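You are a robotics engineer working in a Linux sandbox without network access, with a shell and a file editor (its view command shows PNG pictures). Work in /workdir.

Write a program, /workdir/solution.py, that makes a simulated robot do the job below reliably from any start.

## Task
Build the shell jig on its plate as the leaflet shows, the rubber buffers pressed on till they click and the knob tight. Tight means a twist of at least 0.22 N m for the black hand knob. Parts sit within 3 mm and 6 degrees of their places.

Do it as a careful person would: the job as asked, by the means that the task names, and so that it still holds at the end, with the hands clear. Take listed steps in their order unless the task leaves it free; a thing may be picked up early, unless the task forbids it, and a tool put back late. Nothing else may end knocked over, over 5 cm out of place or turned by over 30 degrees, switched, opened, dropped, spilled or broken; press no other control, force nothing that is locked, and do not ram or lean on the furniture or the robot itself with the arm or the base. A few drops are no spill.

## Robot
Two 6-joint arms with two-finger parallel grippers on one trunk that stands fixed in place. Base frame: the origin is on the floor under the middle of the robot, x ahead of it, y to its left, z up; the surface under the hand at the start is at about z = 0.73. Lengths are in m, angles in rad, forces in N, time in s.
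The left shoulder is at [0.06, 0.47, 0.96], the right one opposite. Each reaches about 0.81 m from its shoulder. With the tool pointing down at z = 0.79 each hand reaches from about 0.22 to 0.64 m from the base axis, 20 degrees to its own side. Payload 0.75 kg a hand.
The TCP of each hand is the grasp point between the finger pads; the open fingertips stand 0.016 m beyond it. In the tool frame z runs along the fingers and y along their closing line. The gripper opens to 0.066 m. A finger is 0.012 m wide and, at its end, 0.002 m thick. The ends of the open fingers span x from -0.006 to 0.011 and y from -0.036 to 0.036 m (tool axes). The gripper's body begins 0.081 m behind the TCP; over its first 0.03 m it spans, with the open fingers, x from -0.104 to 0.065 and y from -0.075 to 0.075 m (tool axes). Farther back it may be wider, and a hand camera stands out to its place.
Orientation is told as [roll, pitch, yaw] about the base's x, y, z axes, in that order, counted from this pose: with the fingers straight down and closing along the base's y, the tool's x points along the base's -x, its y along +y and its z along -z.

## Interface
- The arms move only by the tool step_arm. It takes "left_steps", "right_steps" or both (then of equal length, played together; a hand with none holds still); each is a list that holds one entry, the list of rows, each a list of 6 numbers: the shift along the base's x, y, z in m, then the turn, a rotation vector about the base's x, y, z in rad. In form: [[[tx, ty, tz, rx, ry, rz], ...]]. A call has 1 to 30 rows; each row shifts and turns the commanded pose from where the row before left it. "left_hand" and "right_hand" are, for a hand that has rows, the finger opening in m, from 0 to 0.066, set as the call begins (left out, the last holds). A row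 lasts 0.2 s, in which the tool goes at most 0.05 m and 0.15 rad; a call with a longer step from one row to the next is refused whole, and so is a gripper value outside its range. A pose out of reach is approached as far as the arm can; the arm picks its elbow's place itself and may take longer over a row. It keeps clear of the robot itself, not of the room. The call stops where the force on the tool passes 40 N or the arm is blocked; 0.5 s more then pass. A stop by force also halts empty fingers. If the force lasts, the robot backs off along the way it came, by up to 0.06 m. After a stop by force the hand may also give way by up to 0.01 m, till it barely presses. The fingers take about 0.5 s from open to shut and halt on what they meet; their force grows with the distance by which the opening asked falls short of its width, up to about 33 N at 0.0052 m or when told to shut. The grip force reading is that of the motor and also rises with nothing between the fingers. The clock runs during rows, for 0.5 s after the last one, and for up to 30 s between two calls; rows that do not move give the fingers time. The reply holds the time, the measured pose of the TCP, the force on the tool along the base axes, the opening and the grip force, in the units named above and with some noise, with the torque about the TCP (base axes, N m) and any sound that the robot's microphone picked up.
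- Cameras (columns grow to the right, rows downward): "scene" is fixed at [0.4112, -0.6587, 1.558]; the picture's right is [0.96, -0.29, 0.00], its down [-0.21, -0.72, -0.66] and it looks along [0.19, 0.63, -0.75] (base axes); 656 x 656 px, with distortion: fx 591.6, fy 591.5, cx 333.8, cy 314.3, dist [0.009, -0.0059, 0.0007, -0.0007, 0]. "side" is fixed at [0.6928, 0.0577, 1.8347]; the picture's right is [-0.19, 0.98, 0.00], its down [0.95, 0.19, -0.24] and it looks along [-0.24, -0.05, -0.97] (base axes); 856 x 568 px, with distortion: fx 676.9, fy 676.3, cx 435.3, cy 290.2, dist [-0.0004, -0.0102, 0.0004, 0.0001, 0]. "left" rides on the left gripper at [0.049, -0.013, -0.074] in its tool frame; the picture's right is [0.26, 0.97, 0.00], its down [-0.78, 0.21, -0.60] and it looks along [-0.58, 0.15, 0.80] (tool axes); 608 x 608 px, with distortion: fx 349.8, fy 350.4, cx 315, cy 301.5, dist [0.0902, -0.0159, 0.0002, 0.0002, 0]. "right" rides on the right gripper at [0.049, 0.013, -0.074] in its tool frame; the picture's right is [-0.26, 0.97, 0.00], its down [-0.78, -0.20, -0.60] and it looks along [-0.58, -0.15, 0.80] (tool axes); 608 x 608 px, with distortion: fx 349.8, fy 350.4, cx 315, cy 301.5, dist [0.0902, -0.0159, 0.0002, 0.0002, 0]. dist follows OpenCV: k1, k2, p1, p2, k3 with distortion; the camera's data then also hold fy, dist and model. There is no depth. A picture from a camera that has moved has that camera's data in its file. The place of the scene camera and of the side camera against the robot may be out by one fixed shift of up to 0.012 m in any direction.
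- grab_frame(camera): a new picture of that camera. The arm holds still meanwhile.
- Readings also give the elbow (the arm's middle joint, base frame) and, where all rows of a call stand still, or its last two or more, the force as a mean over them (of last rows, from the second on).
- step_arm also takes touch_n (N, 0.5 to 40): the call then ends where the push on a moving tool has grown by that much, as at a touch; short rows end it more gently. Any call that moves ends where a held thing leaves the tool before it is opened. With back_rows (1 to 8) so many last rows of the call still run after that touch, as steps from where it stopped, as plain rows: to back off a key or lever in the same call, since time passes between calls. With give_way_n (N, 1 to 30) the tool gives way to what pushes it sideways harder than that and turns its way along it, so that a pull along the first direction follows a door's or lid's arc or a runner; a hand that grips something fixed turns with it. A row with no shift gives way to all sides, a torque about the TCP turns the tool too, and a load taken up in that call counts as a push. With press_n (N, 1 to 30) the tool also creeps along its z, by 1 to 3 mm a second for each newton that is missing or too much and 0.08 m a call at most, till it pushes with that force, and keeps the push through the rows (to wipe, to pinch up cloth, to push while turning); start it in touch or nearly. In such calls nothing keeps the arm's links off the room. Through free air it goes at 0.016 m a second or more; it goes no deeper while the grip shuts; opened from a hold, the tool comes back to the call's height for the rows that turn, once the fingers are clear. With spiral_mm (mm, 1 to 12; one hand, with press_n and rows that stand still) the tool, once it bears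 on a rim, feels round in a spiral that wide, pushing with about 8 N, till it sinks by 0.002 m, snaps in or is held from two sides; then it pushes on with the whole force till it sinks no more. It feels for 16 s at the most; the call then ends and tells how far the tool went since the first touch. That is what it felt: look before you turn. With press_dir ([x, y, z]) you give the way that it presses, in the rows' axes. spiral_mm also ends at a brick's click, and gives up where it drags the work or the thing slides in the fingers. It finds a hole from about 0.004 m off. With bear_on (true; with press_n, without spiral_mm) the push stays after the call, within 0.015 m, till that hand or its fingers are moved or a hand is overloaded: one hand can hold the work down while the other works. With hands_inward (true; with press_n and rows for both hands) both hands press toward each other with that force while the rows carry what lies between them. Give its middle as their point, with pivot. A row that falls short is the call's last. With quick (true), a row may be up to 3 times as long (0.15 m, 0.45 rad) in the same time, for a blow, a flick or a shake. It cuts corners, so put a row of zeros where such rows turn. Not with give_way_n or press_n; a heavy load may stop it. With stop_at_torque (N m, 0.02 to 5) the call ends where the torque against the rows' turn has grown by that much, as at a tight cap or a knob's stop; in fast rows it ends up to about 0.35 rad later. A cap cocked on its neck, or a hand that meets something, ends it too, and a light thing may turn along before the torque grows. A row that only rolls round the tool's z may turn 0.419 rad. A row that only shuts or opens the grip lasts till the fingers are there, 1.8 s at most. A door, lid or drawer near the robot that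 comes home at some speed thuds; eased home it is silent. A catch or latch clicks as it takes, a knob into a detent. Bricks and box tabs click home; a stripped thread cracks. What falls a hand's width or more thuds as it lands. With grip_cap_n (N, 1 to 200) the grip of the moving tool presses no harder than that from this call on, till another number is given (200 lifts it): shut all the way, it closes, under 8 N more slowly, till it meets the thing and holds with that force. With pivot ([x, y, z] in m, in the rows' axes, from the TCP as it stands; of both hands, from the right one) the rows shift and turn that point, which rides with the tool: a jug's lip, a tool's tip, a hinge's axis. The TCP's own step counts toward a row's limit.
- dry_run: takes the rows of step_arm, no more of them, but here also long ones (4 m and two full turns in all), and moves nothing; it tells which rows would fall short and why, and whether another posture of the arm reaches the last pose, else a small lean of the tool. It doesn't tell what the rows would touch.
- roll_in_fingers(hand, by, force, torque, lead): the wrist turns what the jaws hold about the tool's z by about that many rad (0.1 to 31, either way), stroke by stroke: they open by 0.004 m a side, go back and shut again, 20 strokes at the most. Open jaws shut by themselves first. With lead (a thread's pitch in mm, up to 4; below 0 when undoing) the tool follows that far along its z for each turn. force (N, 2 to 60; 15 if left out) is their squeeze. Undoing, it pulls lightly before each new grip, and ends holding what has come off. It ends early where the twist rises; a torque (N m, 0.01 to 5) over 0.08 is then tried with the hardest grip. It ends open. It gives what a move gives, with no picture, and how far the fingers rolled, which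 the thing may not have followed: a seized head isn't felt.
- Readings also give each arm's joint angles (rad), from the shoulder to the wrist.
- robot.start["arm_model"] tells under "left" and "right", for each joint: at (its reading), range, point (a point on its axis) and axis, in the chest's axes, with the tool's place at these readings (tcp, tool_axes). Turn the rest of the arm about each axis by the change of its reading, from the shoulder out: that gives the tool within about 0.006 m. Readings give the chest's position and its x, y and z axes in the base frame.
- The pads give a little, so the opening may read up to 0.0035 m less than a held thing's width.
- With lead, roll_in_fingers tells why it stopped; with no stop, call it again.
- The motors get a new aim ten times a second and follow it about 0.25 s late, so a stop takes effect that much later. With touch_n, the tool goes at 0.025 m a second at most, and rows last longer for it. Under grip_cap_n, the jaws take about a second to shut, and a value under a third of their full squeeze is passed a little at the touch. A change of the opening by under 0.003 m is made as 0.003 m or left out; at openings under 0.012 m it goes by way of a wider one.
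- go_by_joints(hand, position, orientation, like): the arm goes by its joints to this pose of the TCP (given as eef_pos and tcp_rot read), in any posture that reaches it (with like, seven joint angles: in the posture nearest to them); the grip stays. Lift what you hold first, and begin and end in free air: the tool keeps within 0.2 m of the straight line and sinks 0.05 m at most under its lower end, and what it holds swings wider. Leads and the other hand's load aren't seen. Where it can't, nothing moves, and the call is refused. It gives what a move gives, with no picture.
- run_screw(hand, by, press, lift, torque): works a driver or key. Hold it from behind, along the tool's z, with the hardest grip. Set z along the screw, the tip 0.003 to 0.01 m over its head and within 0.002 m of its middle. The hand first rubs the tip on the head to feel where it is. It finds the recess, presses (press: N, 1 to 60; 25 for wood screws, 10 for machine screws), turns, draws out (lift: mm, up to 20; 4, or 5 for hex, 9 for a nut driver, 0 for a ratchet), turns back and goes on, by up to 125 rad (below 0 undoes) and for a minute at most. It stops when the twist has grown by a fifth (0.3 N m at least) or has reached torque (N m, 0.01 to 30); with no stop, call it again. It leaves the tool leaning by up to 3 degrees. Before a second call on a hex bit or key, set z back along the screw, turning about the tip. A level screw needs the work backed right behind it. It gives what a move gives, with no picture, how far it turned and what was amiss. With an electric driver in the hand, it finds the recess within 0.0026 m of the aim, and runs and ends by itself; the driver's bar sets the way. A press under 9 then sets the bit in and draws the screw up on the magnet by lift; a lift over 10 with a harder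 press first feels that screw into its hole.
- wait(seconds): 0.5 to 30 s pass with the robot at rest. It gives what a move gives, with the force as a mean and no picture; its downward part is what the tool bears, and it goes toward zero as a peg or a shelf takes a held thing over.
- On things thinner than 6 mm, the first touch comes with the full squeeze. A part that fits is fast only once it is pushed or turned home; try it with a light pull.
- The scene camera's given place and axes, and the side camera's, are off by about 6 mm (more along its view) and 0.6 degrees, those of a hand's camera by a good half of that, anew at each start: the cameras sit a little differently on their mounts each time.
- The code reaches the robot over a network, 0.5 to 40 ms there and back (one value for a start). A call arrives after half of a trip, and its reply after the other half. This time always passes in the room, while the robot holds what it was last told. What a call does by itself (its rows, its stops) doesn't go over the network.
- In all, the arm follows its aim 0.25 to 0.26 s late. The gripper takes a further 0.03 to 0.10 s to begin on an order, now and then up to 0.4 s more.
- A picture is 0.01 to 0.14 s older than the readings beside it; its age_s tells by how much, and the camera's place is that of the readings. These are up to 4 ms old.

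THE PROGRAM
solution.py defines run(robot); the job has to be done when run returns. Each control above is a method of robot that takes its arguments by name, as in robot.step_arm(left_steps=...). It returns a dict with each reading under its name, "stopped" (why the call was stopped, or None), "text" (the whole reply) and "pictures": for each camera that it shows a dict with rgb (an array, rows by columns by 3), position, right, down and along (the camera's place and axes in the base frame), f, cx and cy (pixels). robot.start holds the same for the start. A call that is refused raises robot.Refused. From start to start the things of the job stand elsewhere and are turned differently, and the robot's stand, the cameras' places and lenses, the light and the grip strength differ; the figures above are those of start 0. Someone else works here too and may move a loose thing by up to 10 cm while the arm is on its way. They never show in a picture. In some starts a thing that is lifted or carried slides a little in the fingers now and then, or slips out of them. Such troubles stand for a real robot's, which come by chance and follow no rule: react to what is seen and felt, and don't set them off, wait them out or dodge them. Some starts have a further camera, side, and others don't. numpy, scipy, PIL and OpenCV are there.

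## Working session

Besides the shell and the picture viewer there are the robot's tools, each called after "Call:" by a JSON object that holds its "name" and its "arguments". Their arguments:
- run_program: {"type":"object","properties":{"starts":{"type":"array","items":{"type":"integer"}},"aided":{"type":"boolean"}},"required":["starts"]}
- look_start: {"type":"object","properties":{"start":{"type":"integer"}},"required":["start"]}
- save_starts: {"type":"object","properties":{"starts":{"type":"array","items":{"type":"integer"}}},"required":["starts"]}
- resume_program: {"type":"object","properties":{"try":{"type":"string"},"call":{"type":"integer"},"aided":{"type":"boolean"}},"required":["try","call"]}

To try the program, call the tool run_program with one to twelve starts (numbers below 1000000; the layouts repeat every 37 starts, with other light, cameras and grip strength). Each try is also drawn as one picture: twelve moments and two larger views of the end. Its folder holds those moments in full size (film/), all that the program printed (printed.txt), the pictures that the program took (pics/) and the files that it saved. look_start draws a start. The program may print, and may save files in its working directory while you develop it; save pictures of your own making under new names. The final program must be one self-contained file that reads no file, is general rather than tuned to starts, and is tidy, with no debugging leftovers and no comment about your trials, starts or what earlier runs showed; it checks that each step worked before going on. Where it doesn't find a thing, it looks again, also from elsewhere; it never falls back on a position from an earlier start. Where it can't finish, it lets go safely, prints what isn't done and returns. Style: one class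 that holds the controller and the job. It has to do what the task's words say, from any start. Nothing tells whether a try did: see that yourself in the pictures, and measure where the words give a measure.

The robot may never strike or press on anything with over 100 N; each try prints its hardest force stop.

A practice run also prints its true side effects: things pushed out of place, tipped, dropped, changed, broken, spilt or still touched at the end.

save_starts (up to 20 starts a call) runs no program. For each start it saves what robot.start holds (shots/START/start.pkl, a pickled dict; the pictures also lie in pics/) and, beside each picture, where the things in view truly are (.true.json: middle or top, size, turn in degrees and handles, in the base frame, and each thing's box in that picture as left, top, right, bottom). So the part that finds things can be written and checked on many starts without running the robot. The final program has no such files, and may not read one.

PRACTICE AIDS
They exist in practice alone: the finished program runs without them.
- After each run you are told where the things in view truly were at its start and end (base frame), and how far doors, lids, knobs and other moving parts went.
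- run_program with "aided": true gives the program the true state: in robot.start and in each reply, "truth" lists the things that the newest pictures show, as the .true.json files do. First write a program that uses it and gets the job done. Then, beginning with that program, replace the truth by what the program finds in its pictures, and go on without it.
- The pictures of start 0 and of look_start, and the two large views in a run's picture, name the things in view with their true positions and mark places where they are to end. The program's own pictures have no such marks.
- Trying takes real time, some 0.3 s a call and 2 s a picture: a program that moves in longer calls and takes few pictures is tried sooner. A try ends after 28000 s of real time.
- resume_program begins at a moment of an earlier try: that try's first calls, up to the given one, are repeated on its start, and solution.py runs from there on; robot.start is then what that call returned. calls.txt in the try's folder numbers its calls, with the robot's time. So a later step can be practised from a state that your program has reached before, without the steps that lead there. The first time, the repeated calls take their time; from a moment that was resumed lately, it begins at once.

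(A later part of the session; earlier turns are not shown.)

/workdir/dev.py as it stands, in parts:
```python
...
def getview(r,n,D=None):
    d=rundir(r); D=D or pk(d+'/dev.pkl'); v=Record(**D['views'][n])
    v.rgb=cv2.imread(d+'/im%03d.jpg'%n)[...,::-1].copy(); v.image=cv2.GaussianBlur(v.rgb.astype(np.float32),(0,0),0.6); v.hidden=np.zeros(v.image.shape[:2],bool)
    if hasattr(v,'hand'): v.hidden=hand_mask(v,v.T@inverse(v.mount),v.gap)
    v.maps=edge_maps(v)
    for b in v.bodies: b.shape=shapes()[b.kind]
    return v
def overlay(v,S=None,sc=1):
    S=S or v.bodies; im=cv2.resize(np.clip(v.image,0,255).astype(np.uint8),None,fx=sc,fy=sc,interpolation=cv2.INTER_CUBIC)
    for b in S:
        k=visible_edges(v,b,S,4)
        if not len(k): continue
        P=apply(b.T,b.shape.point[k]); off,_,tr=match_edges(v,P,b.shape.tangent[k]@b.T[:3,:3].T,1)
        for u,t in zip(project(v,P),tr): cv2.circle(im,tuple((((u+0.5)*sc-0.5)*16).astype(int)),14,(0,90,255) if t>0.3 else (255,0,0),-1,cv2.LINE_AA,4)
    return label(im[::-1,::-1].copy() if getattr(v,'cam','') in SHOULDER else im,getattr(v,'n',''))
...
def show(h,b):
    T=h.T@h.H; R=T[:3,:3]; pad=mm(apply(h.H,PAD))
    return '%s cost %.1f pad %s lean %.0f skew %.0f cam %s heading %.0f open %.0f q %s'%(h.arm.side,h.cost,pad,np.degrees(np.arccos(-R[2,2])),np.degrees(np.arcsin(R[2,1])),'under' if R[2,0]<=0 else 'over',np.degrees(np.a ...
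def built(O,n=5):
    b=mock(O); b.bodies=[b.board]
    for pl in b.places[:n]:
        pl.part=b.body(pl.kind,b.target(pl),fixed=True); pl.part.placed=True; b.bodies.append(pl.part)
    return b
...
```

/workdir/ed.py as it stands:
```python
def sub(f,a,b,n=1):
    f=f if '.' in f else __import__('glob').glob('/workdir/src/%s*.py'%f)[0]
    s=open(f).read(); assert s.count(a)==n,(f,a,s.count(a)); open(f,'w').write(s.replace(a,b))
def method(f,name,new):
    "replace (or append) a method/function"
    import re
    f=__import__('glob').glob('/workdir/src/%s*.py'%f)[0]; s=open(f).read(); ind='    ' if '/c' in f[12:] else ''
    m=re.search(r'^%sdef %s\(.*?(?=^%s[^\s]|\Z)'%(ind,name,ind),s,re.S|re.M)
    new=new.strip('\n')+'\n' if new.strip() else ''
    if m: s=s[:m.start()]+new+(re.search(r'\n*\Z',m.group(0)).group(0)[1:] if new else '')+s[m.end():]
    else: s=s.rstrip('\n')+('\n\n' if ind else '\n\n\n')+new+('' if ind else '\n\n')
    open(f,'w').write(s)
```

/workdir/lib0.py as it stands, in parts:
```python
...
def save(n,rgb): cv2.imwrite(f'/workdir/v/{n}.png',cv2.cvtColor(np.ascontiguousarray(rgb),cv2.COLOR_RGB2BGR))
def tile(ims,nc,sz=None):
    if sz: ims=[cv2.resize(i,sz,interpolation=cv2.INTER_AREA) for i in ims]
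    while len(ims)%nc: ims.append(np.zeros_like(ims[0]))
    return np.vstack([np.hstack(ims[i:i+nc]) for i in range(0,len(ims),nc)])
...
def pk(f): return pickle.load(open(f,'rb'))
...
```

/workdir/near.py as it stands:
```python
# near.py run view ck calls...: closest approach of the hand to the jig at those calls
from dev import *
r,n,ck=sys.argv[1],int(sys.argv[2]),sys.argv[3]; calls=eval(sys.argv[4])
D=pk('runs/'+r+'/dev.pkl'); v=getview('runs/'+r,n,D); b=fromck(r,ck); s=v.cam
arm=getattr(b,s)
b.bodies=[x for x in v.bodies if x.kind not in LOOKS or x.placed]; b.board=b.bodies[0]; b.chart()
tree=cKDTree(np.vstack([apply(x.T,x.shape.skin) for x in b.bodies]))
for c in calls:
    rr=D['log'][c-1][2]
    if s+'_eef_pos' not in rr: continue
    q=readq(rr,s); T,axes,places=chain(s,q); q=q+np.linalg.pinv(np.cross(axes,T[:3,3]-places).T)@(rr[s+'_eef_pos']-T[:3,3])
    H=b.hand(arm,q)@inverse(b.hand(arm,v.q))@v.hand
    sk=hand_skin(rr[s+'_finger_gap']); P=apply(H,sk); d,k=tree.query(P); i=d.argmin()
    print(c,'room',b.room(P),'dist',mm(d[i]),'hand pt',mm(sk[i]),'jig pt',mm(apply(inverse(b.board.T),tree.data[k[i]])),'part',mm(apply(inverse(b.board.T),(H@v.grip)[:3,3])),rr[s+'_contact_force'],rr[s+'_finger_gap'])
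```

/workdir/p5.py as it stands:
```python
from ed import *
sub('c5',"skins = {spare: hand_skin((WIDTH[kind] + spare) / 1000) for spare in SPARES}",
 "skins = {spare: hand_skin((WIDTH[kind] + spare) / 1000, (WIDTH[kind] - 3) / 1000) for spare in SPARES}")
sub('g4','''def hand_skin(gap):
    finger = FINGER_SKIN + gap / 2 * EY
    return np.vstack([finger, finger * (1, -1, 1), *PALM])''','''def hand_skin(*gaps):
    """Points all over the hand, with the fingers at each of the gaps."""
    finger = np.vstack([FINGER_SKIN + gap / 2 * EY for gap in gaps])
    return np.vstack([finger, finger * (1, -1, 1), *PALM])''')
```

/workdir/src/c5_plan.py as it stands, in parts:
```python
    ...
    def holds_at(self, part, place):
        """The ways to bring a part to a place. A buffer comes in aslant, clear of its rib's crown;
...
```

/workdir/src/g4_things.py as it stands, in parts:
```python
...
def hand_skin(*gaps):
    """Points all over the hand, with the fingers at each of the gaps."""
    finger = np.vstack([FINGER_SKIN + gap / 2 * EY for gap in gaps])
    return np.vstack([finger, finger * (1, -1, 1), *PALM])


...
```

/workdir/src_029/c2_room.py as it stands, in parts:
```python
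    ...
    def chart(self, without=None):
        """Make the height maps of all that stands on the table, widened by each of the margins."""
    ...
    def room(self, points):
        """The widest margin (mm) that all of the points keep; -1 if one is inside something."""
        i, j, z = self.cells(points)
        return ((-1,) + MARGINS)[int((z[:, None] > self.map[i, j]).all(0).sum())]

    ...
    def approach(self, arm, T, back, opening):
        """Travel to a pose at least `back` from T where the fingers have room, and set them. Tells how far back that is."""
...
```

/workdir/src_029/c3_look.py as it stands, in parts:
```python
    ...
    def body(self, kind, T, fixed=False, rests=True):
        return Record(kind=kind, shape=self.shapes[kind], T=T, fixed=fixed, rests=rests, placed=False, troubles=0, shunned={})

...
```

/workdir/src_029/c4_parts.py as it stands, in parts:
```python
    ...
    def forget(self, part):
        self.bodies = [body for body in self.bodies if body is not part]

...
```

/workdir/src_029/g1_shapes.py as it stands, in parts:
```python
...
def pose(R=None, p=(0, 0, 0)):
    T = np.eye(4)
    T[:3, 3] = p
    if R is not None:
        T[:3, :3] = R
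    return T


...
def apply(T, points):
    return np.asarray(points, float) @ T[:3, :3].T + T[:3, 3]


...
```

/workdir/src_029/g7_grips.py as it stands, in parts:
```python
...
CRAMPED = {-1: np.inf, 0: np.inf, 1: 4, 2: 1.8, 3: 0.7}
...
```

```bash
cd /workdir && cat > t.py <<'E'
from dev import *
import dev
for O in eval(sys.argv[1]):
  b=built(O); print(O)
  for cr in ({-1: np.inf, 0: np.inf, 1: 4, 2: 1.8, 3: 0.7},{-1: np.inf, 0: np.inf, 1: np.inf, 2: 1.8, 3: 0.7},{-1: np.inf, 0: np.inf, 1: np.inf, 2: np.inf, 3: 0.7}):
    CRAMPED.update(cr)
    for k in (5,):
        pl=b.places[k]; part=b.body('buffer',pose(p=(0.3,-0.3,0.742))); b.bodies.append(part)
        t=time.time(); H=b.holds_at(part,pl); L=sorted(H.values(),key=lambda h:h.cost)
        seen=set()
        for h in L:
            key=(h.arm.side,h.perch,h.force)
            if key in seen: continue
            seen.add(key); b.chart(without=part); T=h.T@h.H
            print('  ',k,show(h,b),'perch'*bool(h.perch),'F',h.force,'tilt %.0f'%np.degrees(np.arccos(h.T[2,2])),'room',b.room(apply(T,hand_skin(0.017))),b.room(apply(T,hand_skin(h.opening))))
        print('   -- %.0fs'%(time.time()-t))
        b.forget(part)
E
(python3 t.py "[(0.52,0.13),(0.52,0.03)]" > l1.txt &  python3 t.py "[(0.52,0.08),(0.47,0.13)]" > l2.txt; wait); cut -c1-190 l1.txt l2.txt
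```

```text
(0.52, 0.13)
   5 left cost 9.6 pad [ 1.4  0.  14.6] lean 24 skew 0 cam under heading -15 open 32 q [-0.72  0.97  0.72  0.2   1.08 -0.52] perch F 200 tilt 0 room 1 1
   5 left cost 10.8 pad [ 1.4  0.7 14.5] lean 22 skew -10 cam under heading -11 open 32 q [-0.65  0.96  0.74 -0.02  1.06 -0.41] perch F 8 tilt 2 room 2 2
   5 right cost 23.1 pad [ 1.2 -0.8 14.9] lean 46 skew 30 cam under heading -20 open 32 q [ 0.85  1.14  0.54 -0.27  0.7   1.16] perch F 8 tilt 18 room 1 1
   -- 8s
   5 left cost 9.7 pad [ 1.4  0.  14.6] lean 24 skew 4 cam under heading -17 open 32 q [-0.74  1.02  0.63  0.27  1.16 -0.53] perch F 200 tilt 4 room 2 2
   5 left cost 10.8 pad [ 1.4  0.7 14.5] lean 22 skew -10 cam under heading -11 open 32 q [-0.65  0.96  0.74 -0.02  1.06 -0.41] perch F 8 tilt 2 room 2 2
   -- 9s
   5 left cost 13.5 pad [ 1.4  0.7 14.6] lean 24 skew 4 cam under heading -22 open 32 q [-0.73  1.    0.67  0.24  1.11 -0.44] perch F 8 tilt 16 room 3 3
   -- 8s
(0.52, 0.03)
   5 right cost 10.3 pad [ 1.3 -0.7 14.6] lean 32 skew 20 cam under heading -9 open 32 q [ 0.71  0.91  0.9  -0.08  0.78  0.83] perch F 8 tilt 8 room 3 3
   5 right cost 11.1 pad [ 1.4  0.  14.6] lean 27 skew 16 cam under heading -11 open 32 q [ 0.72  1.    0.69 -0.11  1.    0.91] perch F 200 tilt 16 room 3 3
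   -- 5s
   5 right cost 10.3 pad [ 1.3 -0.7 14.6] lean 32 skew 20 cam under heading -9 open 32 q [ 0.71  0.91  0.9  -0.08  0.78  0.83] perch F 8 tilt 8 room 3 3
   5 right cost 11.1 pad [ 1.4  0.  14.6] lean 27 skew 16 cam under heading -11 open 32 q [ 0.72  1.    0.69 -0.11  1.    0.91] perch F 200 tilt 16 room 3 3
   -- 5s
   5 right cost 10.3 pad [ 1.3 -0.7 14.6] lean 32 skew 20 cam under heading -9 open 32 q [ 0.71  0.91  0.9  -0.08  0.78  0.83] perch F 8 tilt 8 room 3 3
   5 right cost 11.1 pad [ 1.4  0.  14.6] lean 27 skew 16 cam under heading -11 open 32 q [ 0.72  1.    0.69 -0.11  1.    0.91] perch F 200 tilt 16 room 3 3
   -- 6s
(0.52, 0.08)
   5 right cost 14.2 pad [ 1.3 -0.7 14.7] lean 36 skew 24 cam under heading -17 open 32 q [ 0.79  1.04  0.66 -0.18  0.83  1.06] perch F 8 tilt 12 room 3 3
   5 right cost 20.6 pad [ 1.3  0.  14.8] lean 35 skew 18 cam under heading -10 open 27 q [ 0.8   1.1   0.53 -0.21  0.94  0.96] perch F 200 tilt 18 room 1 1
   -- 5s
   5 right cost 14.2 pad [ 1.3 -0.7 14.7] lean 36 skew 24 cam under heading -17 open 32 q [ 0.79  1.04  0.66 -0.18  0.83  1.06] perch F 8 tilt 12 room 3 3
   -- 4s
   5 right cost 14.2 pad [ 1.3 -0.7 14.7] lean 36 skew 24 cam under heading -17 open 32 q [ 0.79  1.04  0.66 -0.18  0.83  1.06] perch F 8 tilt 12 room 3 3
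   -- 5s
(0.47, 0.13)
   5 left cost 5.3 pad [ 1.4  0.  14.5] lean 18 skew 2 cam under heading -11 open 32 q [-0.78  0.9   0.84  0.22  1.17 -0.66] perch F 200 tilt 2 room 3 3
   5 left cost 7.3 pad [ 0.   0.  11.5] lean 15 skew 0 cam under heading -10 open 32 q [-0.76  0.92  0.81  0.15  1.19 -0.63]  F 200 tilt 0 room 1 1
   5 left cost 8.8 pad [ 1.4  0.7 14.5] lean 18 skew -4 cam under heading -9 open 32 q [-0.75  0.84  0.94  0.13  1.06 -0.63] perch F 8 tilt 8 room 3 3
   5 right cost 14.9 pad [ 1.3 -0.7 14.7] lean 37 skew 26 cam under heading -3 open 32 q [0.84 1.02 0.72 0.02 0.75 0.78] perch F 8 tilt 14 room 2 3
   -- 12s
   5 left cost 5.3 pad [ 1.4  0.  14.5] lean 18 skew 2 cam under heading -11 open 32 q [-0.78  0.9   0.84  0.22  1.17 -0.66] perch F 200 tilt 2 room 3 3
   5 left cost 7.9 pad [ 0.  0. 13.] lean 12 skew 0 cam under heading -5 open 32 q [-0.75  0.99  0.67  0.13  1.32 -0.69]  F 200 tilt 0 room 2 2
   5 left cost 8.8 pad [ 1.4  0.7 14.5] lean 18 skew -4 cam under heading -9 open 32 q [-0.75  0.84  0.94  0.13  1.06 -0.63] perch F 8 tilt 8 room 3 3
   5 right cost 14.9 pad [ 1.3 -0.7 14.7] lean 37 skew 26 cam under heading -3 open 32 q [0.84 1.02 0.72 0.02 0.75 0.78] perch F 8 tilt 14 room 2 3
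   -- 12s
   5 left cost 5.3 pad [ 1.4  0.  14.5] lean 18 skew 2 cam under heading -11 open 32 q [-0.78  0.9   0.84  0.22  1.17 -0.66] perch F 200 tilt 2 room 3 3
   5 left cost 8.8 pad [ 1.4  0.7 14.5] lean 18 skew -4 cam under heading -9 open 32 q [-0.75  0.84  0.94  0.13  1.06 -0.63] perch F 8 tilt 8 room 3 3
   5 right cost 15.0 pad [ 1.3 -0.7 14.7] lean 39 skew 28 cam under heading -24 open 32 q [ 0.92  1.03  0.71 -0.32  0.79  1.37] perch F 8 tilt 16 room 3 3
   -- 7s
```

```bash
cd /workdir && for d in runs/02[2-9]_*; do [ -f $d/log.txt ] || continue; n=$(grep -c "picked" $d/log.txt); echo -n "$(basename $d) picks $n: "; awk '/picked/{k=$4" "$5; t=$1} /STOPPED/{printf "[%s picked@%s stop@%s %s] ", k, t, $2, substr($0, index($0,"stopped"), 60)}' $d/log.txt; echo; done | cut -c1-330
```

```text
022_start2 picks 2: 
023_start2 picks 3: 
024_start2 picks 5: 
025_start0 picks 6: [knob gap picked@[126 stop@240 stopped in row 4 (right hand): the torque grew by the amount] [knob gap picked@[126 stop@243 stopped in row 4 (right hand): the torque grew by the amount] [knob gap picked@[126 stop@245 stopped in row 7 (right hand): the torque grew by the amount] [knob gap picked@[126 stop@247 
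026_start148 picks 0: 
026_start149 picks 12: 
026_start150 picks 12: 
026_start154 picks 17: [knob gap picked@[464 stop@535 stopped in row 7 (right hand): the torque grew by the amount] [knob gap picked@[464 stop@555 stopped in row 3 (right hand): the torque grew by the amount] 
026_start157 picks 5: 
026_start160 picks 20: [knob gap picked@[548 stop@612 stopped in row 4 (right hand): the torque grew by the amount] [knob gap picked@[548 stop@617 stopped in row 3 (right hand): the force on the tool passed ] [knob gap picked@[548 stop@632 stopped in row 4 (right hand): the torque grew by the amount] [knob gap picked@[548 stop@6
026_start163 picks 0: 
026_start167 picks 19: [knob gap picked@[525 stop@590 stopped in row 4 (right hand): the torque grew by the amount] 
026_start168 picks 14: [low rib picked@[142 stop@252 stopped in row 7 (left hand): the force on the tool passed i] 
026_start169 picks 0: 
026_start175 picks 8: [low rib picked@[101 stop@102 stopped in row 4 (left hand): the held thing left the tool; ] [low rib picked@[101 stop@106 stopped in row 11 (left hand): the force on the tool passed ] [low rib picked@[106 stop@107 stopped in row 8 (left hand): the force on the tool passed i] [low rib picked@[107 stop@108 st
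026_start182 picks 31: [buffer gap picked@[307 stop@330 stopped in row 5 (right hand): the force on the tool passed ] [buffer gap picked@[307 stop@331 stopped in row 3 (right hand): the force on the tool passed ] [buffer gap picked@[307 stop@332 stopped in row 5 (right hand): the force on the tool passed ] [sleeve gap picked@[70
027_start154 picks 0: [ picked@ stop@7 stopped in row 1 (right hand): the force on the tool changed] [ picked@ stop@17 stopped in row 1 (right hand): the force on the tool changed] [ picked@ stop@23 stopped in row 1 (right hand): the force on the tool changed] 
028_start149 picks 0: 
028_start150 picks 0: 
028_start157 picks 0: [ picked@ stop@1 stopped (left hand): the force on the tool passed its limit ] 
028_start164 picks 22: 
028_start168 picks 21: 
028_start170 picks 20: 
028_start175 picks 18: 
028_start182 picks 21: 
029_start149 picks 20: 
029_start150 picks 14: 
029_start157 picks 22: 
029_start159 picks 22: 
029_start162 picks 18: 
029_start172 picks 5: [low rib picked@[143 stop@145 stopped in row 23 (left hand): the held thing left the tool;] 
029_start178 picks 22: 
029_start183 picks 20: 
```

```bash
cd /workdir && sed -n 108,140p runs/029_start172/log.txt | cut -c1-200; ls runs/029_start172/film; cat > t.py <<'E'
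from dev import *
r='runs/029_start172'; D=pk(r+'/dev.pkl')
ns=[v['n'] for v in D['views'] if v['call']>146][:3]
ims=[overlay(getview(r,n,D)) for n in ns]
import os
f=sorted(glob.glob(r+'/film/*'))[-1]
ims.append(cv2.resize(cv2.imread(f)[...,::-1],(608,608)))
save('a',tile(ims,2,(608,608)))
E
python3 t.py
```

```text
[126 788s]   lower to 49.6 True calls 0 off [3.7 -1.6 1.6 -0.2 0.5 0.4]
[128 799s]     push 2.5 moved [-0.7 1.4 1.4 0.0 0.0 -0.0] F [0.1, 0.5, 6.7] gap 0.0116
[129 805s]     push 5 moved [-1.9 0.5 0.5 -0.0 0.5 -0.1] F [7.3, -11.3, 14.2] gap 0.0116
[129 805s]   lower to -1.0 False calls 3 off [5.4 -0.1 3.4 -0.3 0.9 1.1]
[133 817s] look left im 33 score 0.70 corr [2.1 -1.4 0.4 0.0 -0.5 -0.1]
[133 818s]   follow True [5.3 -0.7 0.8 -0.3 0.7 -0.3] tall rib [-0.3 0.4 81.9] tilt 0 TRUE [0.0 1.0 83.0] tilt 0
[133 818s]   sits True [0.8 -0.2 5.3]
[133 818s] CHECKPOINT p2
[133 818s] === PLACE 3 low rib
[133 857s] PLAN 19s low rib [-10.0 216.0 58.6] tilt 0 
     take left cost 3.7 pad [-42.0 0.0 59.6] rel 25 lean 25 skew 0 cam over open 24 q [-0.42  0.82  1.19 -0.23  1.52 -0.42] 
     put  left cost 4.8 pad [-42.0 0.0 59.6] rel 25 lean 25 skew 0 cam over open 24 q [-1.14  0.85  1.07  0.41  1.06  1.76] at [0.0 -62.0 14.7] tilt 0
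[136 876s] look left im 34 score 0.66 corr [0.2 -0.2 0.8 0.1 0.1 0.3]
[136 878s]   follow True [2.0 0.5 -2.5 0.2 0.3 -0.3] low rib [-9.8 216.2 58.3] tilt 0 TRUE [-10.0 216.0 58.0] tilt 0
[137 880s]   arrive 1 to [-1.5 7.1 0.3 -0.3 0.8 -0.5]
[141 887s]   arrive 4 to [0.5 -0.7 2.0 0.6 0.2 -0.9]
[143 893s] picked low rib gap 0.0115
   STOPPED 145 stopped in row 23 (left hand): the held thing left the tool; the commanded pose is now the measured one
[146 908s] !!! TROUBLE the left arm was stopped: stopped in row 23 (left hand): the held thing left the tool; the commanded pose is now the measured one ['bring', 'insert', 'put', 'hover', 'travel', '
[151 911s] recovered
[151 911s] === PLACE 3 low rib
[154 919s] look left im 35 score 0.59 corr [0.3 -0.3 -1.8 -0.2 -0.3 0.0]
[154 928s]   follow False [0.0 0.0 0.0 0.0 0.0 0.0] low rib [-9.8 216.2 58.3] tilt 0 TRUE [1.0 140.0 58.0] tilt 99
[156 936s] look left im 36 score 0.56 corr [-1.0 1.2 0.7 0.2 0.2 0.1]
[156 942s]   follow False [0.0 0.0 0.0 0.0 0.0 0.0] low rib [-9.8 216.2 58.3] tilt 0 TRUE [1.0 140.0 58.0] tilt 99
[158 952s] look left im 37 score 0.55 corr [-1.3 0.3 2.1 0.7 -0.5 0.1]
[158 962s]   follow False [0.0 0.0 0.0 0.0 0.0 0.0] low rib [-9.8 216.2 58.3] tilt 0 TRUE [1.0 140.0 58.0] tilt 99
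[158 962s] !!! TROUBLE the low rib is not in the rack ['fill', 'fill', 'bring', 'choose']
[160 965s] recovered
[160 965s] === PLACE 3 low rib
[162 970s] look left im 38 score 0.58 corr [0.9 0.4 -1.0 -0.5 0.1 -0.1]
[162 983s]   follow False [0.0 0.0 0.0 0.0 0.0 0.0] low rib [-9.8 216.2 58.3] tilt 0 TRUE [1.0 140.0 58.0] tilt 99
[164 991s] look left im 39 score 0.56 corr [-0.5 0.9 0.7 0.1 0.4 0.4]
00_0s.png
01_18s.png
02_45s.png
03_76s.png
04_102s.png
05_124s.png
06_207s.png
07_257s.png
08_330s.png
09_407s.png
10_522s.png
11_615s.png
```

View /workdir/v/a.png

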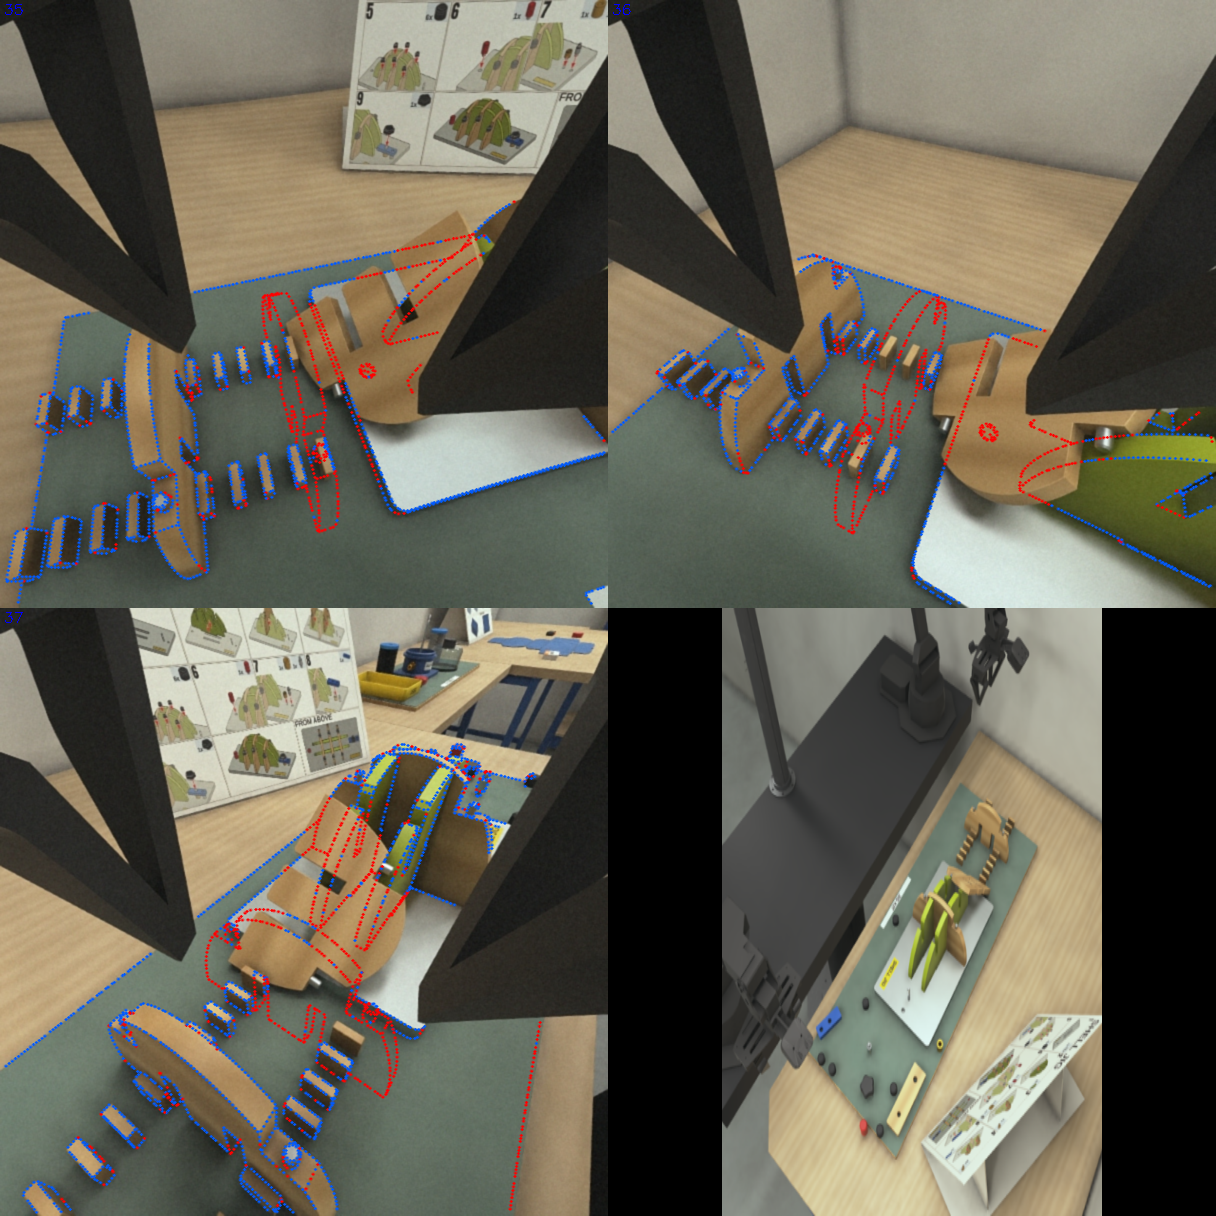

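```bash
cd /workdir && for d in runs/02[2-9]_*; do [ -f $d/log.txt ] || continue; awk -v d=$(basename $d) '/picked/{k=$4" "$5; t=$1; n++} /STOPPED.*left the tool/{printf "%s pick#%d [%s picked@%s stop@%s %s]\n", d, n, k, t, $2, substr($0, index($0,"stopped"), 20)} /held 0/{split($0,a,/[][]/); split(a[4],g," "); m=sqrt(g[4]^2+g[6]^2); if(m>4) printf "   %s slid pick#%d %s %s\n", d,n,k,a[4]} /not to be seen in the hand/ && /TROUBLE/{print "   ",d,"unseen",k}' $d/log.txt; done | cut -c1-200; tail -5 runs/029_start172/printed.txt; ls runs/029_start172 | grep -v "^im"
```

```text
    026_start160 unseen long rib
   026_start160 slid pick#3 long rib -20.4 211.9 -2.5 16.0 0.6 20.0
   026_start175 slid pick#1 long rib -1.0 100.0 -0.5 2.8 0.1 13.4
026_start175 pick#4 [low rib picked@[101 stop@102 stopped in row 4 (le]
   026_start182 slid pick#17 buffer gap -1.2 -24.4 0.1 0.5 -0.1 -5.2
026_start182 pick#22 [sleeve gap picked@[700 stop@755 stopped in row 5 (ri]
   026_start182 slid pick#31 knob gap -0.3 -12.5 0.4 -0.4 0.8 11.2
026_start182 pick#31 [knob gap picked@[1056 stop@1072 stopped in row 5 (ri]
    028_start170 unseen buffer gap
   028_start175 slid pick#10 buffer gap 0.0 21.3 0.0 1.7 0.0 -4.8
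   029_start157 slid pick#9 buffer gap -0.2 22.1 0.3 0.1 -0.0 -4.4
    029_start162 unseen buffer gap
029_start172 pick#5 [low rib picked@[143 stop@145 stopped in row 23 (l]
   029_start178 slid pick#1 sleeve gap -0.2 -35.6 -0.1 2.8 0.2 5.6
Trouble: the low rib is not in the rack
Trouble: the low rib is not in the rack
Gave up: the low rib is not in the rack
Not done: low rib, low rib, buffer, buffer, buffer, buffer, buffer, buffer, post, sleeve, pin, strap, knob
real 1098 s, of it robot 583 s, calls 185, pictures 47, sim 615 s MB 333
calls.txt
ck_p0.pkl
ck_p1.pkl
ck_p2.pkl
dev.pkl
film
film.png
log.txt
pics
printed.txt
solution.py
```

```bash
cd /workdir
sed -n 272,290p runs/029_start178/log.txt | cut -c1-200; grep -h -A2 "PLAN.* rib" runs/02[89]_*/log.txt | grep -v "^--" | grep "PLAN\|put" | awk '/PLAN/{k=$5" "$6} /put/{print k,$2,$4,$6,$7,$8,$12}' | sort | uniq -c | sort -k2,3 -k1nr | head -70; cat src/g1_shapes.py | sed -n 60,136p
```

```text
   SOUND 320 heard: snap
[320 1697s]     push 5 moved [-1.2 -1.4 0.2 0.4 0.2 -0.9] F [-3.1, 3.8, 13.4] gap 0.0189
[320 1697s]   lower to -1.0 False calls 3 off [12.5 -5.5 3.1 -0.3 1.3 2.7]
[324 1708s] CHECKPOINT p7
[324 1708s] === PLACE 8 buffer
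[327 1716s] look right im 62 score 0.71 corr [-0.1 0.0 -0.2 -0.3 -0.2 -0.1]
[327 1720s] examine True buffer [127.8 -388.1 8.3] tilt 0 rests True TRUE [128.0 -388.0 8.0] tilt 0
[327 1727s] PLAN 5s buffer [127.8 -388.1 8.3] tilt 0 
     take right cost 1.3 pad [0.0 0.0 8.5] rel 0 lean 0 skew 0 cam under open 32 q [0.22 0.79 1.38 0.   0.98 0.8 ] 
     put  right cost 1.6 pad [0.0 0.0 8.5] rel 0 lean 1 skew -1 cam over open 32 q [ 0.96  0.77  1.1  -0.01  1.29  0.78] at [-56.1 -62.4 86.2] tilt 1
[327 1728s] picked buffer gap 0.066
[327 1728s] !!! TROUBLE no clear way for the right arm ['fill', 'fill', 'bring', 'carry', 'pick', 'pick', 'approach', 'travel']
[329 1737s] recovered
[329 1737s] === PLACE 8 buffer
[332 1748s] look right im 63 score 0.76 corr [-0.3 0.2 0.4 -0.5 -0.2 0.5]
[332 1750s] examine True buffer [71.9 -358.4 8.5] tilt 0 rests True TRUE [72.0 -358.0 8.0] tilt 0
[332 1760s] PLAN 8s buffer [71.9 -358.4 8.5] tilt 0 
     take right cost 1.8 pad [0.0 0.0 8.5] rel 6 lean 6 skew -0 cam under open 32 q [ 0.33  0.62  1.72 -0.04  0.7   0.33] 
     put  right cost 1.5 pad [0.0 0.0 8.5] rel 6 lean 6 skew -1 cam under open 32 q [ 0.99  0.7   1.22 -0.08  1.15  0.74] at [-56.1 -62.4 86.2] tilt 1
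      2 long rib left 2.5 [18.0 0.0 87.9] 5
      2 long rib left 3.3 [18.0 0.0 95.7] 15
      1 long rib left 2.2 [-18.0 0.0 87.9] 0
      1 long rib left 2.2 [-18.0 0.0 87.9] 5
      1 long rib left 2.4 [18.0 0.0 87.9] 5
      1 long rib left 2.6 [-18.0 0.0 87.9] 5
      1 long rib left 2.7 [18.0 0.0 87.9] 10
      1 long rib left 2.7 [18.0 0.0 87.9] 15
      1 long rib left 2.8 [18.0 0.0 87.9] 15
      1 long rib left 2.9 [18.0 0.0 95.7] 15
      1 long rib left 3.0 [-18.0 0.0 95.7] 15
      1 long rib left 3.1 [-18.0 0.0 87.9] 20
      1 long rib left 3.3 [-18.0 0.0 87.9] 15
      1 long rib left 3.3 [-18.0 0.0 87.9] 20
      1 long rib left 3.3 [-18.0 0.0 95.7] 15
      1 long rib left 3.4 [-18.0 0.0 87.9] 15
      1 long rib left 3.4 [18.0 0.0 95.7] 15
      1 long rib left 3.8 [18.0 0.0 95.7] 15
      1 long rib left 3.8 [18.0 0.0 95.7] 20
      1 long rib left 4.2 [18.0 0.0 95.7] 15
      1 long rib left 4.4 [18.0 0.0 95.7] 30
      1 long rib left 4.7 [18.0 0.0 95.7] 30
      1 long rib left 5.2 [-30.0 0.0 92.7] 30
      1 long rib left 5.2 [18.0 0.0 87.9] 25
      2 low rib left 3.6 [42.0 0.0 60.2] 20
      2 low rib left 3.9 [-42.0 0.0 59.6] 20
      2 low rib left 3.9 [42.0 0.0 60.2] 20
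      2 low rib left 4.0 [-42.0 0.0 59.6] 20
      2 low rib left 4.0 [42.0 0.0 60.2] 20
      2 low rib left 4.4 [48.0 0.0 38.6] 15
      2 low rib left 4.8 [-42.0 0.0 59.6] 50
      2 low rib left 6.0 [42.0 0.0 60.2] 50
      1 low rib left 4.1 [42.0 0.0 60.2] 20
      1 low rib left 4.2 [-42.0 0.0 59.6] 20
      1 low rib left 4.3 [42.0 0.0 60.2] 20
      1 low rib left 4.8 [-42.0 0.0 59.6] 25
      1 low rib left 4.9 [-42.0 0.0 59.6] 25
      1 low rib left 5.0 [-42.0 0.0 59.6] 45
      1 low rib left 5.1 [-42.0 0.0 59.6] 25
      1 low rib left 6.1 [42.0 0.0 60.2] 50
      1 low rib left 6.4 [42.0 0.0 60.2] 50
      1 tall rib left 3.1 [0.0 0.0 109.7] 10
      1 tall rib left 3.3 [0.0 0.0 109.7] 5
      1 tall rib left 4.2 [-42.0 0.0 80.9] 20
      1 tall rib left 4.2 [42.0 0.0 80.9] 20
      1 tall rib left 4.2 [6.0 0.0 109.7] 20
      1 tall rib left 4.3 [-42.0 0.0 80.9] 20
      1 tall rib left 4.3 [42.0 0.0 80.9] 15
      1 tall rib left 4.4 [-42.0 0.0 80.9] 20
      1 tall rib left 4.6 [-42.0 0.0 80.9] 20
      1 tall rib left 4.7 [42.0 0.0 80.9] 50
      1 tall rib left 4.8 [-42.0 0.0 80.9] 50
      1 tall rib left 4.8 [42.0 0.0 80.9] 50
      1 tall rib left 5.3 [-54.0 0.0 53.9] 20

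def oblong(x0, x1, y0, y1, r=0):
    if not r:
        return np.array([(x1, y1), (x0, y1), (x0, y0), (x1, y0)], float)
    a = np.linspace(0, np.pi / 2, 6)
    middles = oblong(x0 + r, x1 - r, y0 + r, y1 - r)
    return np.vstack([m + r * np.c_[np.cos(a + k * np.pi / 2), np.sin(a + k * np.pi / 2)]
                      for k, m in enumerate(middles)])


def slab(outline, z0, z1):
    return [ring(outline, z0), ring(outline, z1)]


def lathe(profile, x=0, y=0):
    return [ring(circle(r, x, y), z) for r, z in profile]


def loft_edges(rings, step):
    """Points on the edges of a surface through rings, with tangents and both faces' normals."""
    rings = np.array(rings)
    along = np.roll(rings, -1, axis=1) - rings
    across = np.diff(rings, axis=0)
    faces = unit(np.cross(along[:-1] + along[1:], across))
    up = np.tile(EZ, (1, rings.shape[1], 1))
    rising = np.sign(across[:, 0, 2]) if len(rings) > 1 else [-1, 1]
    capped = np.concatenate([-up * rising[0], faces, up * rising[-1]])
    start, span, one, two = (np.concatenate([a.reshape(-1, 3), b.reshape(-1, 3)]) for a, b in (
        (rings, rings[:-1]), (along, across), (capped[:-1], faces), (capped[1:], np.roll(faces, 1, axis=1))))
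    length = np.linalg.norm(span, axis=1)
    count = np.floor(length / step + 0.9173).astype(int)
    k = np.repeat(np.arange(len(count)), count)
    share = (np.arange(len(k)) - np.repeat(np.cumsum(count) - count, count) + 0.5) / count[k]
    sharp = ((one * two).sum(1) < 0.9) | (len(rings) == 1)
    return start[k] + share[:, None] * span[k], unit(span[k]), one[k], two[k], sharp[k], length[k] / count[k]


def voxels(lofts, size):
    """The solid that the lofts enclose, as a grid that stays a little inside its surface."""
    points = np.vstack([r for rings in lofts for r in rings])
    low, high = points.min(0) - 2 * size, points.max(0) + 2 * size
    nx, ny, nz = np.ceil((high - low) / size).astype(int)
    grid = np.zeros((nz, ny, nx), np.uint8)
    for k in range(nz):
        z = low[2] + (k + 0.5) * size
        for rings in lofts:
            for a, b in zip(rings, rings[1:]):
                if (a[0, 2] < z) != (b[0, 2] < z):
                    cut = a + (b - a) * (z - a[0, 2]) / (b[0, 2] - a[0, 2])
                    corners = np.round(((cut[:, :2] - low[:2]) / size - 0.5) * 16).astype(np.int32)
                    grid[k] ^= cv2.fillPoly(np.zeros((ny, nx), np.uint8), [corners], 1, shift=4)
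        grid[k] = cv2.erode(grid[k], np.ones((3, 3), np.uint8))
    grid[1:-1] &= grid[2:] & grid[:-2]
    return Record(grid=grid > 0, low=low / 1000, high=high / 1000, size=size / 1000)


def thinned(points, size):
    cells = np.round(points / size).astype(np.int64)
    return points[np.unique(cells @ (1 << 40, 1 << 20, 1), return_index=True)[1]]


def shape(*pieces):
    """Edges, solids and skin of a thing. A piece is (lofts, frame, edge step, voxel size or None)."""
    edges, solids, skin = [], [], []
    for lofts, frame, step, size in pieces:
        R = frame[:3, :3]
        for rings in lofts:
            point, tangent, one, two, sharp, length = loft_edges(rings, step)
            edges.append((apply(frame, point / 1000), tangent @ R.T, one @ R.T, two @ R.T, sharp, length / 1000))
        if size:
            solid = voxels(lofts, size)
            cells = np.argwhere(solid.grid & ~ndimage.binary_erosion(solid.grid))[:, ::-1]
            solids.append((frame, solid))
            skin.append(apply(frame, solid.low + (cells + 0.5) * solid.size))
    point, tangent, one, two, sharp, length = (np.concatenate(c) for c in zip(*edges))
    return Record(point=point, tangent=tangent, one=one, two=two, sharp=sharp, length=length, solids=solids,
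                  skin=thinned(np.vstack([point] + skin), 0.0007), outline=thinned(point, 0.003))
```

```bash
cd /workdir && cat src/g2_view.py
```

```text
# ---------------------------------------------------------------- pictures
def make_view(picture):
    axes = np.array([picture['right'], picture['down'], picture['along']], float).T
    image = cv2.GaussianBlur(np.asarray(picture['rgb'], np.float32), (0, 0), 0.6)
    return Record(T=pose(Rotation.from_matrix(axes).as_matrix(), picture['position']), image=image,
                  f=np.array([picture['f'], picture.get('fy', picture['f'])]),
                  centre=np.array([picture['cx'], picture['cy']]),
                  dist=np.array(picture.get('dist', np.zeros(5)), float),
                  hidden=np.zeros(image.shape[:2], bool))


def project(view, points):
    local = (points - view.T[:3, 3]) @ view.T[:3, :3]
    depth = np.maximum(local[:, 2], 1e-3)
    x, y = local[:, 0] / depth, local[:, 1] / depth
    k1, k2, p1, p2 = view.dist[:4]
    r2 = np.minimum(x * x + y * y, 2.5)
    gain = 1 + k1 * r2 + k2 * r2 * r2
    return np.c_[x * gain + 2 * p1 * x * y + p2 * (r2 + 2 * x * x),
                 y * gain + 2 * p2 * x * y + p1 * (r2 + 2 * y * y)] * view.f + view.centre


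def rays(view, pixels):
    matrix = np.array([[view.f[0], 0, view.centre[0]], [0, view.f[1], view.centre[1]], [0, 0, 1]])
    flat = cv2.undistortPoints(np.asarray(pixels, float).reshape(-1, 1, 2), matrix, view.dist).reshape(-1, 2)
    return unit(np.c_[flat, np.ones(len(flat))] @ view.T[:3, :3].T)


def on_level(view, pixels, z):
    """Where the rays through the pixels meet the level z."""
    way = rays(view, pixels)
    return view.T[:3, 3] + way * ((z - view.T[2, 3]) / np.minimum(way[:, 2], -1e-3))[:, None]


def in_sight(view, pixels):
    height, width = view.hidden.shape
    inside = ((pixels > 3) & (pixels < (width - 4, height - 4))).all(1)
    u, v = np.clip(pixels + 0.5, 0, (width - 1, height - 1)).astype(int).T
    return inside & ~view.hidden[v, u]


def covered(eye, points, bodies):
    """Which of the points lie behind one of the bodies, seen from the eye."""
    result = np.zeros(len(points), bool)
    for body in bodies:
        for frame, solid in body.shape.solids:
            into = inverse(body.T @ frame)
            start = apply(into, points)
            way = apply(into, eye) - start
            far = np.linalg.norm(way, axis=1)
            way = way / far[:, None] + 1e-9
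            a, b = (solid.low - start) / way, (solid.high - start) / way
            enter = np.maximum(np.minimum(a, b).max(1), 0.0007)
            leave = np.minimum(np.maximum(a, b).min(1), far)
            k = np.nonzero((leave > enter) & ~result)[0]
            if len(k):
                t = enter[k, None] + (leave - enter)[k, None] * np.linspace(0.01, 0.99, 24) ** 1.3
                cell = ((start[k, None] + t[..., None] * way[k, None] - solid.low) / solid.size).astype(int)
                cell = np.clip(cell, 0, np.array(solid.grid.shape[::-1]) - 1)
                result[k] = solid.grid[cell[..., 2], cell[..., 1], cell[..., 0]].any(1)
    return result


def visible_edges(view, body, bodies, spacing=3.0):
    """Indices of evenly spread edge points of the body that the view should show."""
    s = body.shape
    eye = apply(inverse(body.T), view.T[:3, 3])
    sight = eye - s.point
    one, two = (s.one * sight).sum(1) > 0, (s.two * sight).sum(1) > 0
    k = np.nonzero((one != two) | (s.sharp & one))[0]
    points = apply(body.T, s.point[k])
    pixels = project(view, points)
    keep = in_sight(view, pixels) & ((points - view.T[:3, 3]) @ view.T[:3, 2] > 0.015)
    k, points, pixels = k[keep], points[keep], pixels[keep]
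    onward = project(view, points + (s.tangent[k] * s.length[k, None]) @ body.T[:3, :3].T)
    count = np.floor(np.cumsum(np.minimum(np.linalg.norm(onward - pixels, axis=1) / spacing, 1)) + 0.5)
    keep = np.diff(count, prepend=0) > 0
    k, points = k[keep], points[keep]
    return k[~covered(view.T[:3, 3], points, bodies)]


def match_edges(view, points, tangents, sigma):
    """For each edge point: how far off (px) the likeliest edge of the picture runs, how that
    changes as the point moves (px per m), and how far the match can be trusted."""
    pixels = project(view, points)
    along = unit(project(view, points + 1e-4 * tangents) - pixels)
    normal = np.c_[-along[:, 1], along[:, 0]]
    reach = int(np.ceil(2.5 * sigma))
    offsets = np.arange(-reach - 1.5, reach + 2)
    lines = []
    for side in (-1.5, 0, 1.5):
        at = (pixels[:, None] + side * along[:, None] + offsets[:, None] * normal[:, None]).astype(np.float32)
        lines.append(cv2.remap(view.image, at[..., 0], at[..., 1], cv2.INTER_LINEAR, borderMode=cv2.BORDER_REPLICATE))
    profile = sum(lines) / 3
    step = np.linalg.norm(np.diff(profile, axis=1), axis=2)
    a, b, c = step[:, :-2], step[:, 1:-1], step[:, 2:]
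    slant = np.linalg.norm(lines[2] - lines[0], axis=2)
    slant = (slant[:, 1:-2] + slant[:, 2:-1]) / 6
    strength = np.maximum(b - 1.5 * slant, 0) * ((b > a) & (b >= c) & (b > 3.5))
    off = np.arange(-reach, reach + 1) + np.clip(0.5 * (a - c) / np.minimum(a - 2 * b + c, -1e-6), -0.5, 0.5)
    weight = (strength / (strength + 8)) ** 2 * np.exp(-0.5 * (off / sigma) ** 2)
    best = np.arange(len(points)), weight.argmax(1)
    off = off[best]
    trust = weight[best] / (weight.sum(1) + 0.1) * in_sight(view, pixels + off[:, None] * normal)
    slope = np.stack([((project(view, points + 1e-5 * e) - pixels) * normal).sum(1) for e in np.eye(3)], 1) / 1e-5
    return off, slope, trust


def edge_points(view, movers, bodies, spacing=3.0):
    picks = [(body, visible_edges(view, body, bodies, spacing)) for body in movers]
    return (np.vstack([apply(body.T, body.shape.point[k]) for body, k in picks]),
            np.vstack([body.shape.tangent[k] @ body.T[:3, :3].T for body, k in picks]))


def as_if_moved(view, motion):
    """The view in which things look as if they had made the motion."""
    return Record(**{**vars(view), 'T': inverse(motion) @ view.T})


def align(view, movers, bodies, centre, spread, reach, motion=STILL):
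    """The motion that lays the movers' edges on the picture's. `spread` is its covariance beforehand,
    as a twist about `centre`; `reach` is how far (px) edges are sought at first."""
    stiffness = np.linalg.inv(spread)
    coarse = np.geomspace(max(reach, 1.2), 1.2, 2 + int(4 * np.log(max(reach, 1.2))))
    for sigmas in (coarse, (1.2, 0.8, 0.8)):
        points, tangents = edge_points(as_if_moved(view, motion), movers, bodies)
        if len(points) < 8:
            return Record(motion=STILL, spread=spread, score=0.0, count=0)
        for sigma in sigmas:
            off, slope, trust = match_edges(as_if_moved(view, motion), points, tangents, sigma)
            rows = np.c_[np.cross(points - centre, slope), slope]
            weight = trust / ((2.5 * sigma) ** 2 + (slope ** 2).sum(1) * 0.0005 ** 2)
            known = stiffness + rows.T @ (rows * weight[:, None])
            twist = twist_between(motion @ pose(p=centre), pose(p=centre))
            motion = motion @ nudged(STILL, np.linalg.solve(known, rows.T @ (weight * off) - stiffness @ twist), centre)
    return Record(motion=motion, spread=np.linalg.inv(known), score=trust.mean(), count=len(points))


def edge_maps(view):
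    """For twelve directions, how near each pixel is to an edge across that direction."""
    smooth = cv2.GaussianBlur(view.image, (0, 0), 1.0)
    gx, gy = cv2.Sobel(smooth, cv2.CV_32F, 1, 0) / 8, cv2.Sobel(smooth, cv2.CV_32F, 0, 1) / 8
    maps = []
    for cos, sin in np.float32(circle(1, n=24)[:12]):
        across, along = np.linalg.norm(gx * cos + gy * sin, axis=2), np.linalg.norm(gy * cos - gx * sin, axis=2)
        edge = np.maximum(across - 2 * along, 0)
        edge = cv2.dilate(edge / (edge + 4) * ~view.hidden, np.ones((5, 5)))
        maps.append(np.pad(cv2.GaussianBlur(edge, (0, 0), 2.5), 1))
    return np.array(maps)


def edge_directions(view, points, tangents):
    """The pixels of edge points, and which of the twelve edge maps belongs to each."""
    pixels = project(view, points)
    along = project(view, points + 1e-4 * tangents) - pixels
    return pixels, np.round(np.arctan2(along[:, 0], -along[:, 1]) * 12 / np.pi).astype(int) % 12


def nearness(maps, pixels, direction):
    u, v = np.clip(pixels + 1.5, 0, np.array(maps.shape[:0:-1]) - 1).astype(int).transpose(2, 0, 1)
    return maps[direction, v, u]


def search(view, movers, bodies, centre, spread, tries):
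    """Like `align`, for a motion that may be large: the likeliest of many are followed up."""
    points, tangents = edge_points(view, movers, bodies, 12 if len(movers) > 1 else 6)
    if len(points) < 4:
        return Record(motion=STILL, spread=spread, score=0.0, count=0)
    direction = edge_directions(view, points, tangents)[1]
    twists = np.random.default_rng(0).multivariate_normal(np.zeros(6), 1.5 * spread, tries)
    scores = []
    for some in np.array_split(twists, tries // 500):
        moved = (points - centre) @ Rotation.from_rotvec(some[:, :3]).as_matrix().transpose(0, 2, 1)
        pixels = project(view, (moved + centre + some[:, None, 3:]).reshape(-1, 3)).reshape(len(some), -1, 2)
        scores.append(nearness(view.maps, pixels, direction).sum(1))
    fits = [align(view, movers, bodies, centre, spread, 7, nudged(STILL, twists[k], centre))
            for k in np.argsort(-np.concatenate(scores))[:6]]
    return max(fits, key=lambda fit: fit.score ** 2 * fit.count)


def find_again(view, body, bodies, centre, usual, unusual, starts=(STILL,)):
    """The motion of a body within its usual spread, unless one fits clearly better that lies within the
    unusual spread around one of the `starts`. Also tells whether that is so."""
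    near = align(view, [body], bodies, centre, usual, 6)
    best, bar = near, max(near.score + 0.04, 0.4)
    for start in starts:
        moved = Record(**{**vars(body), 'T': start @ body.T})
        far = search(view, [moved], [moved if other is body else other for other in bodies], apply(start, centre), unusual, 4000)
        if far.score > bar and far.count > 0.5 * near.count:
            best, bar = Record(**{**vars(far), 'motion': far.motion @ start}), far.score
    return best, best is not near
```

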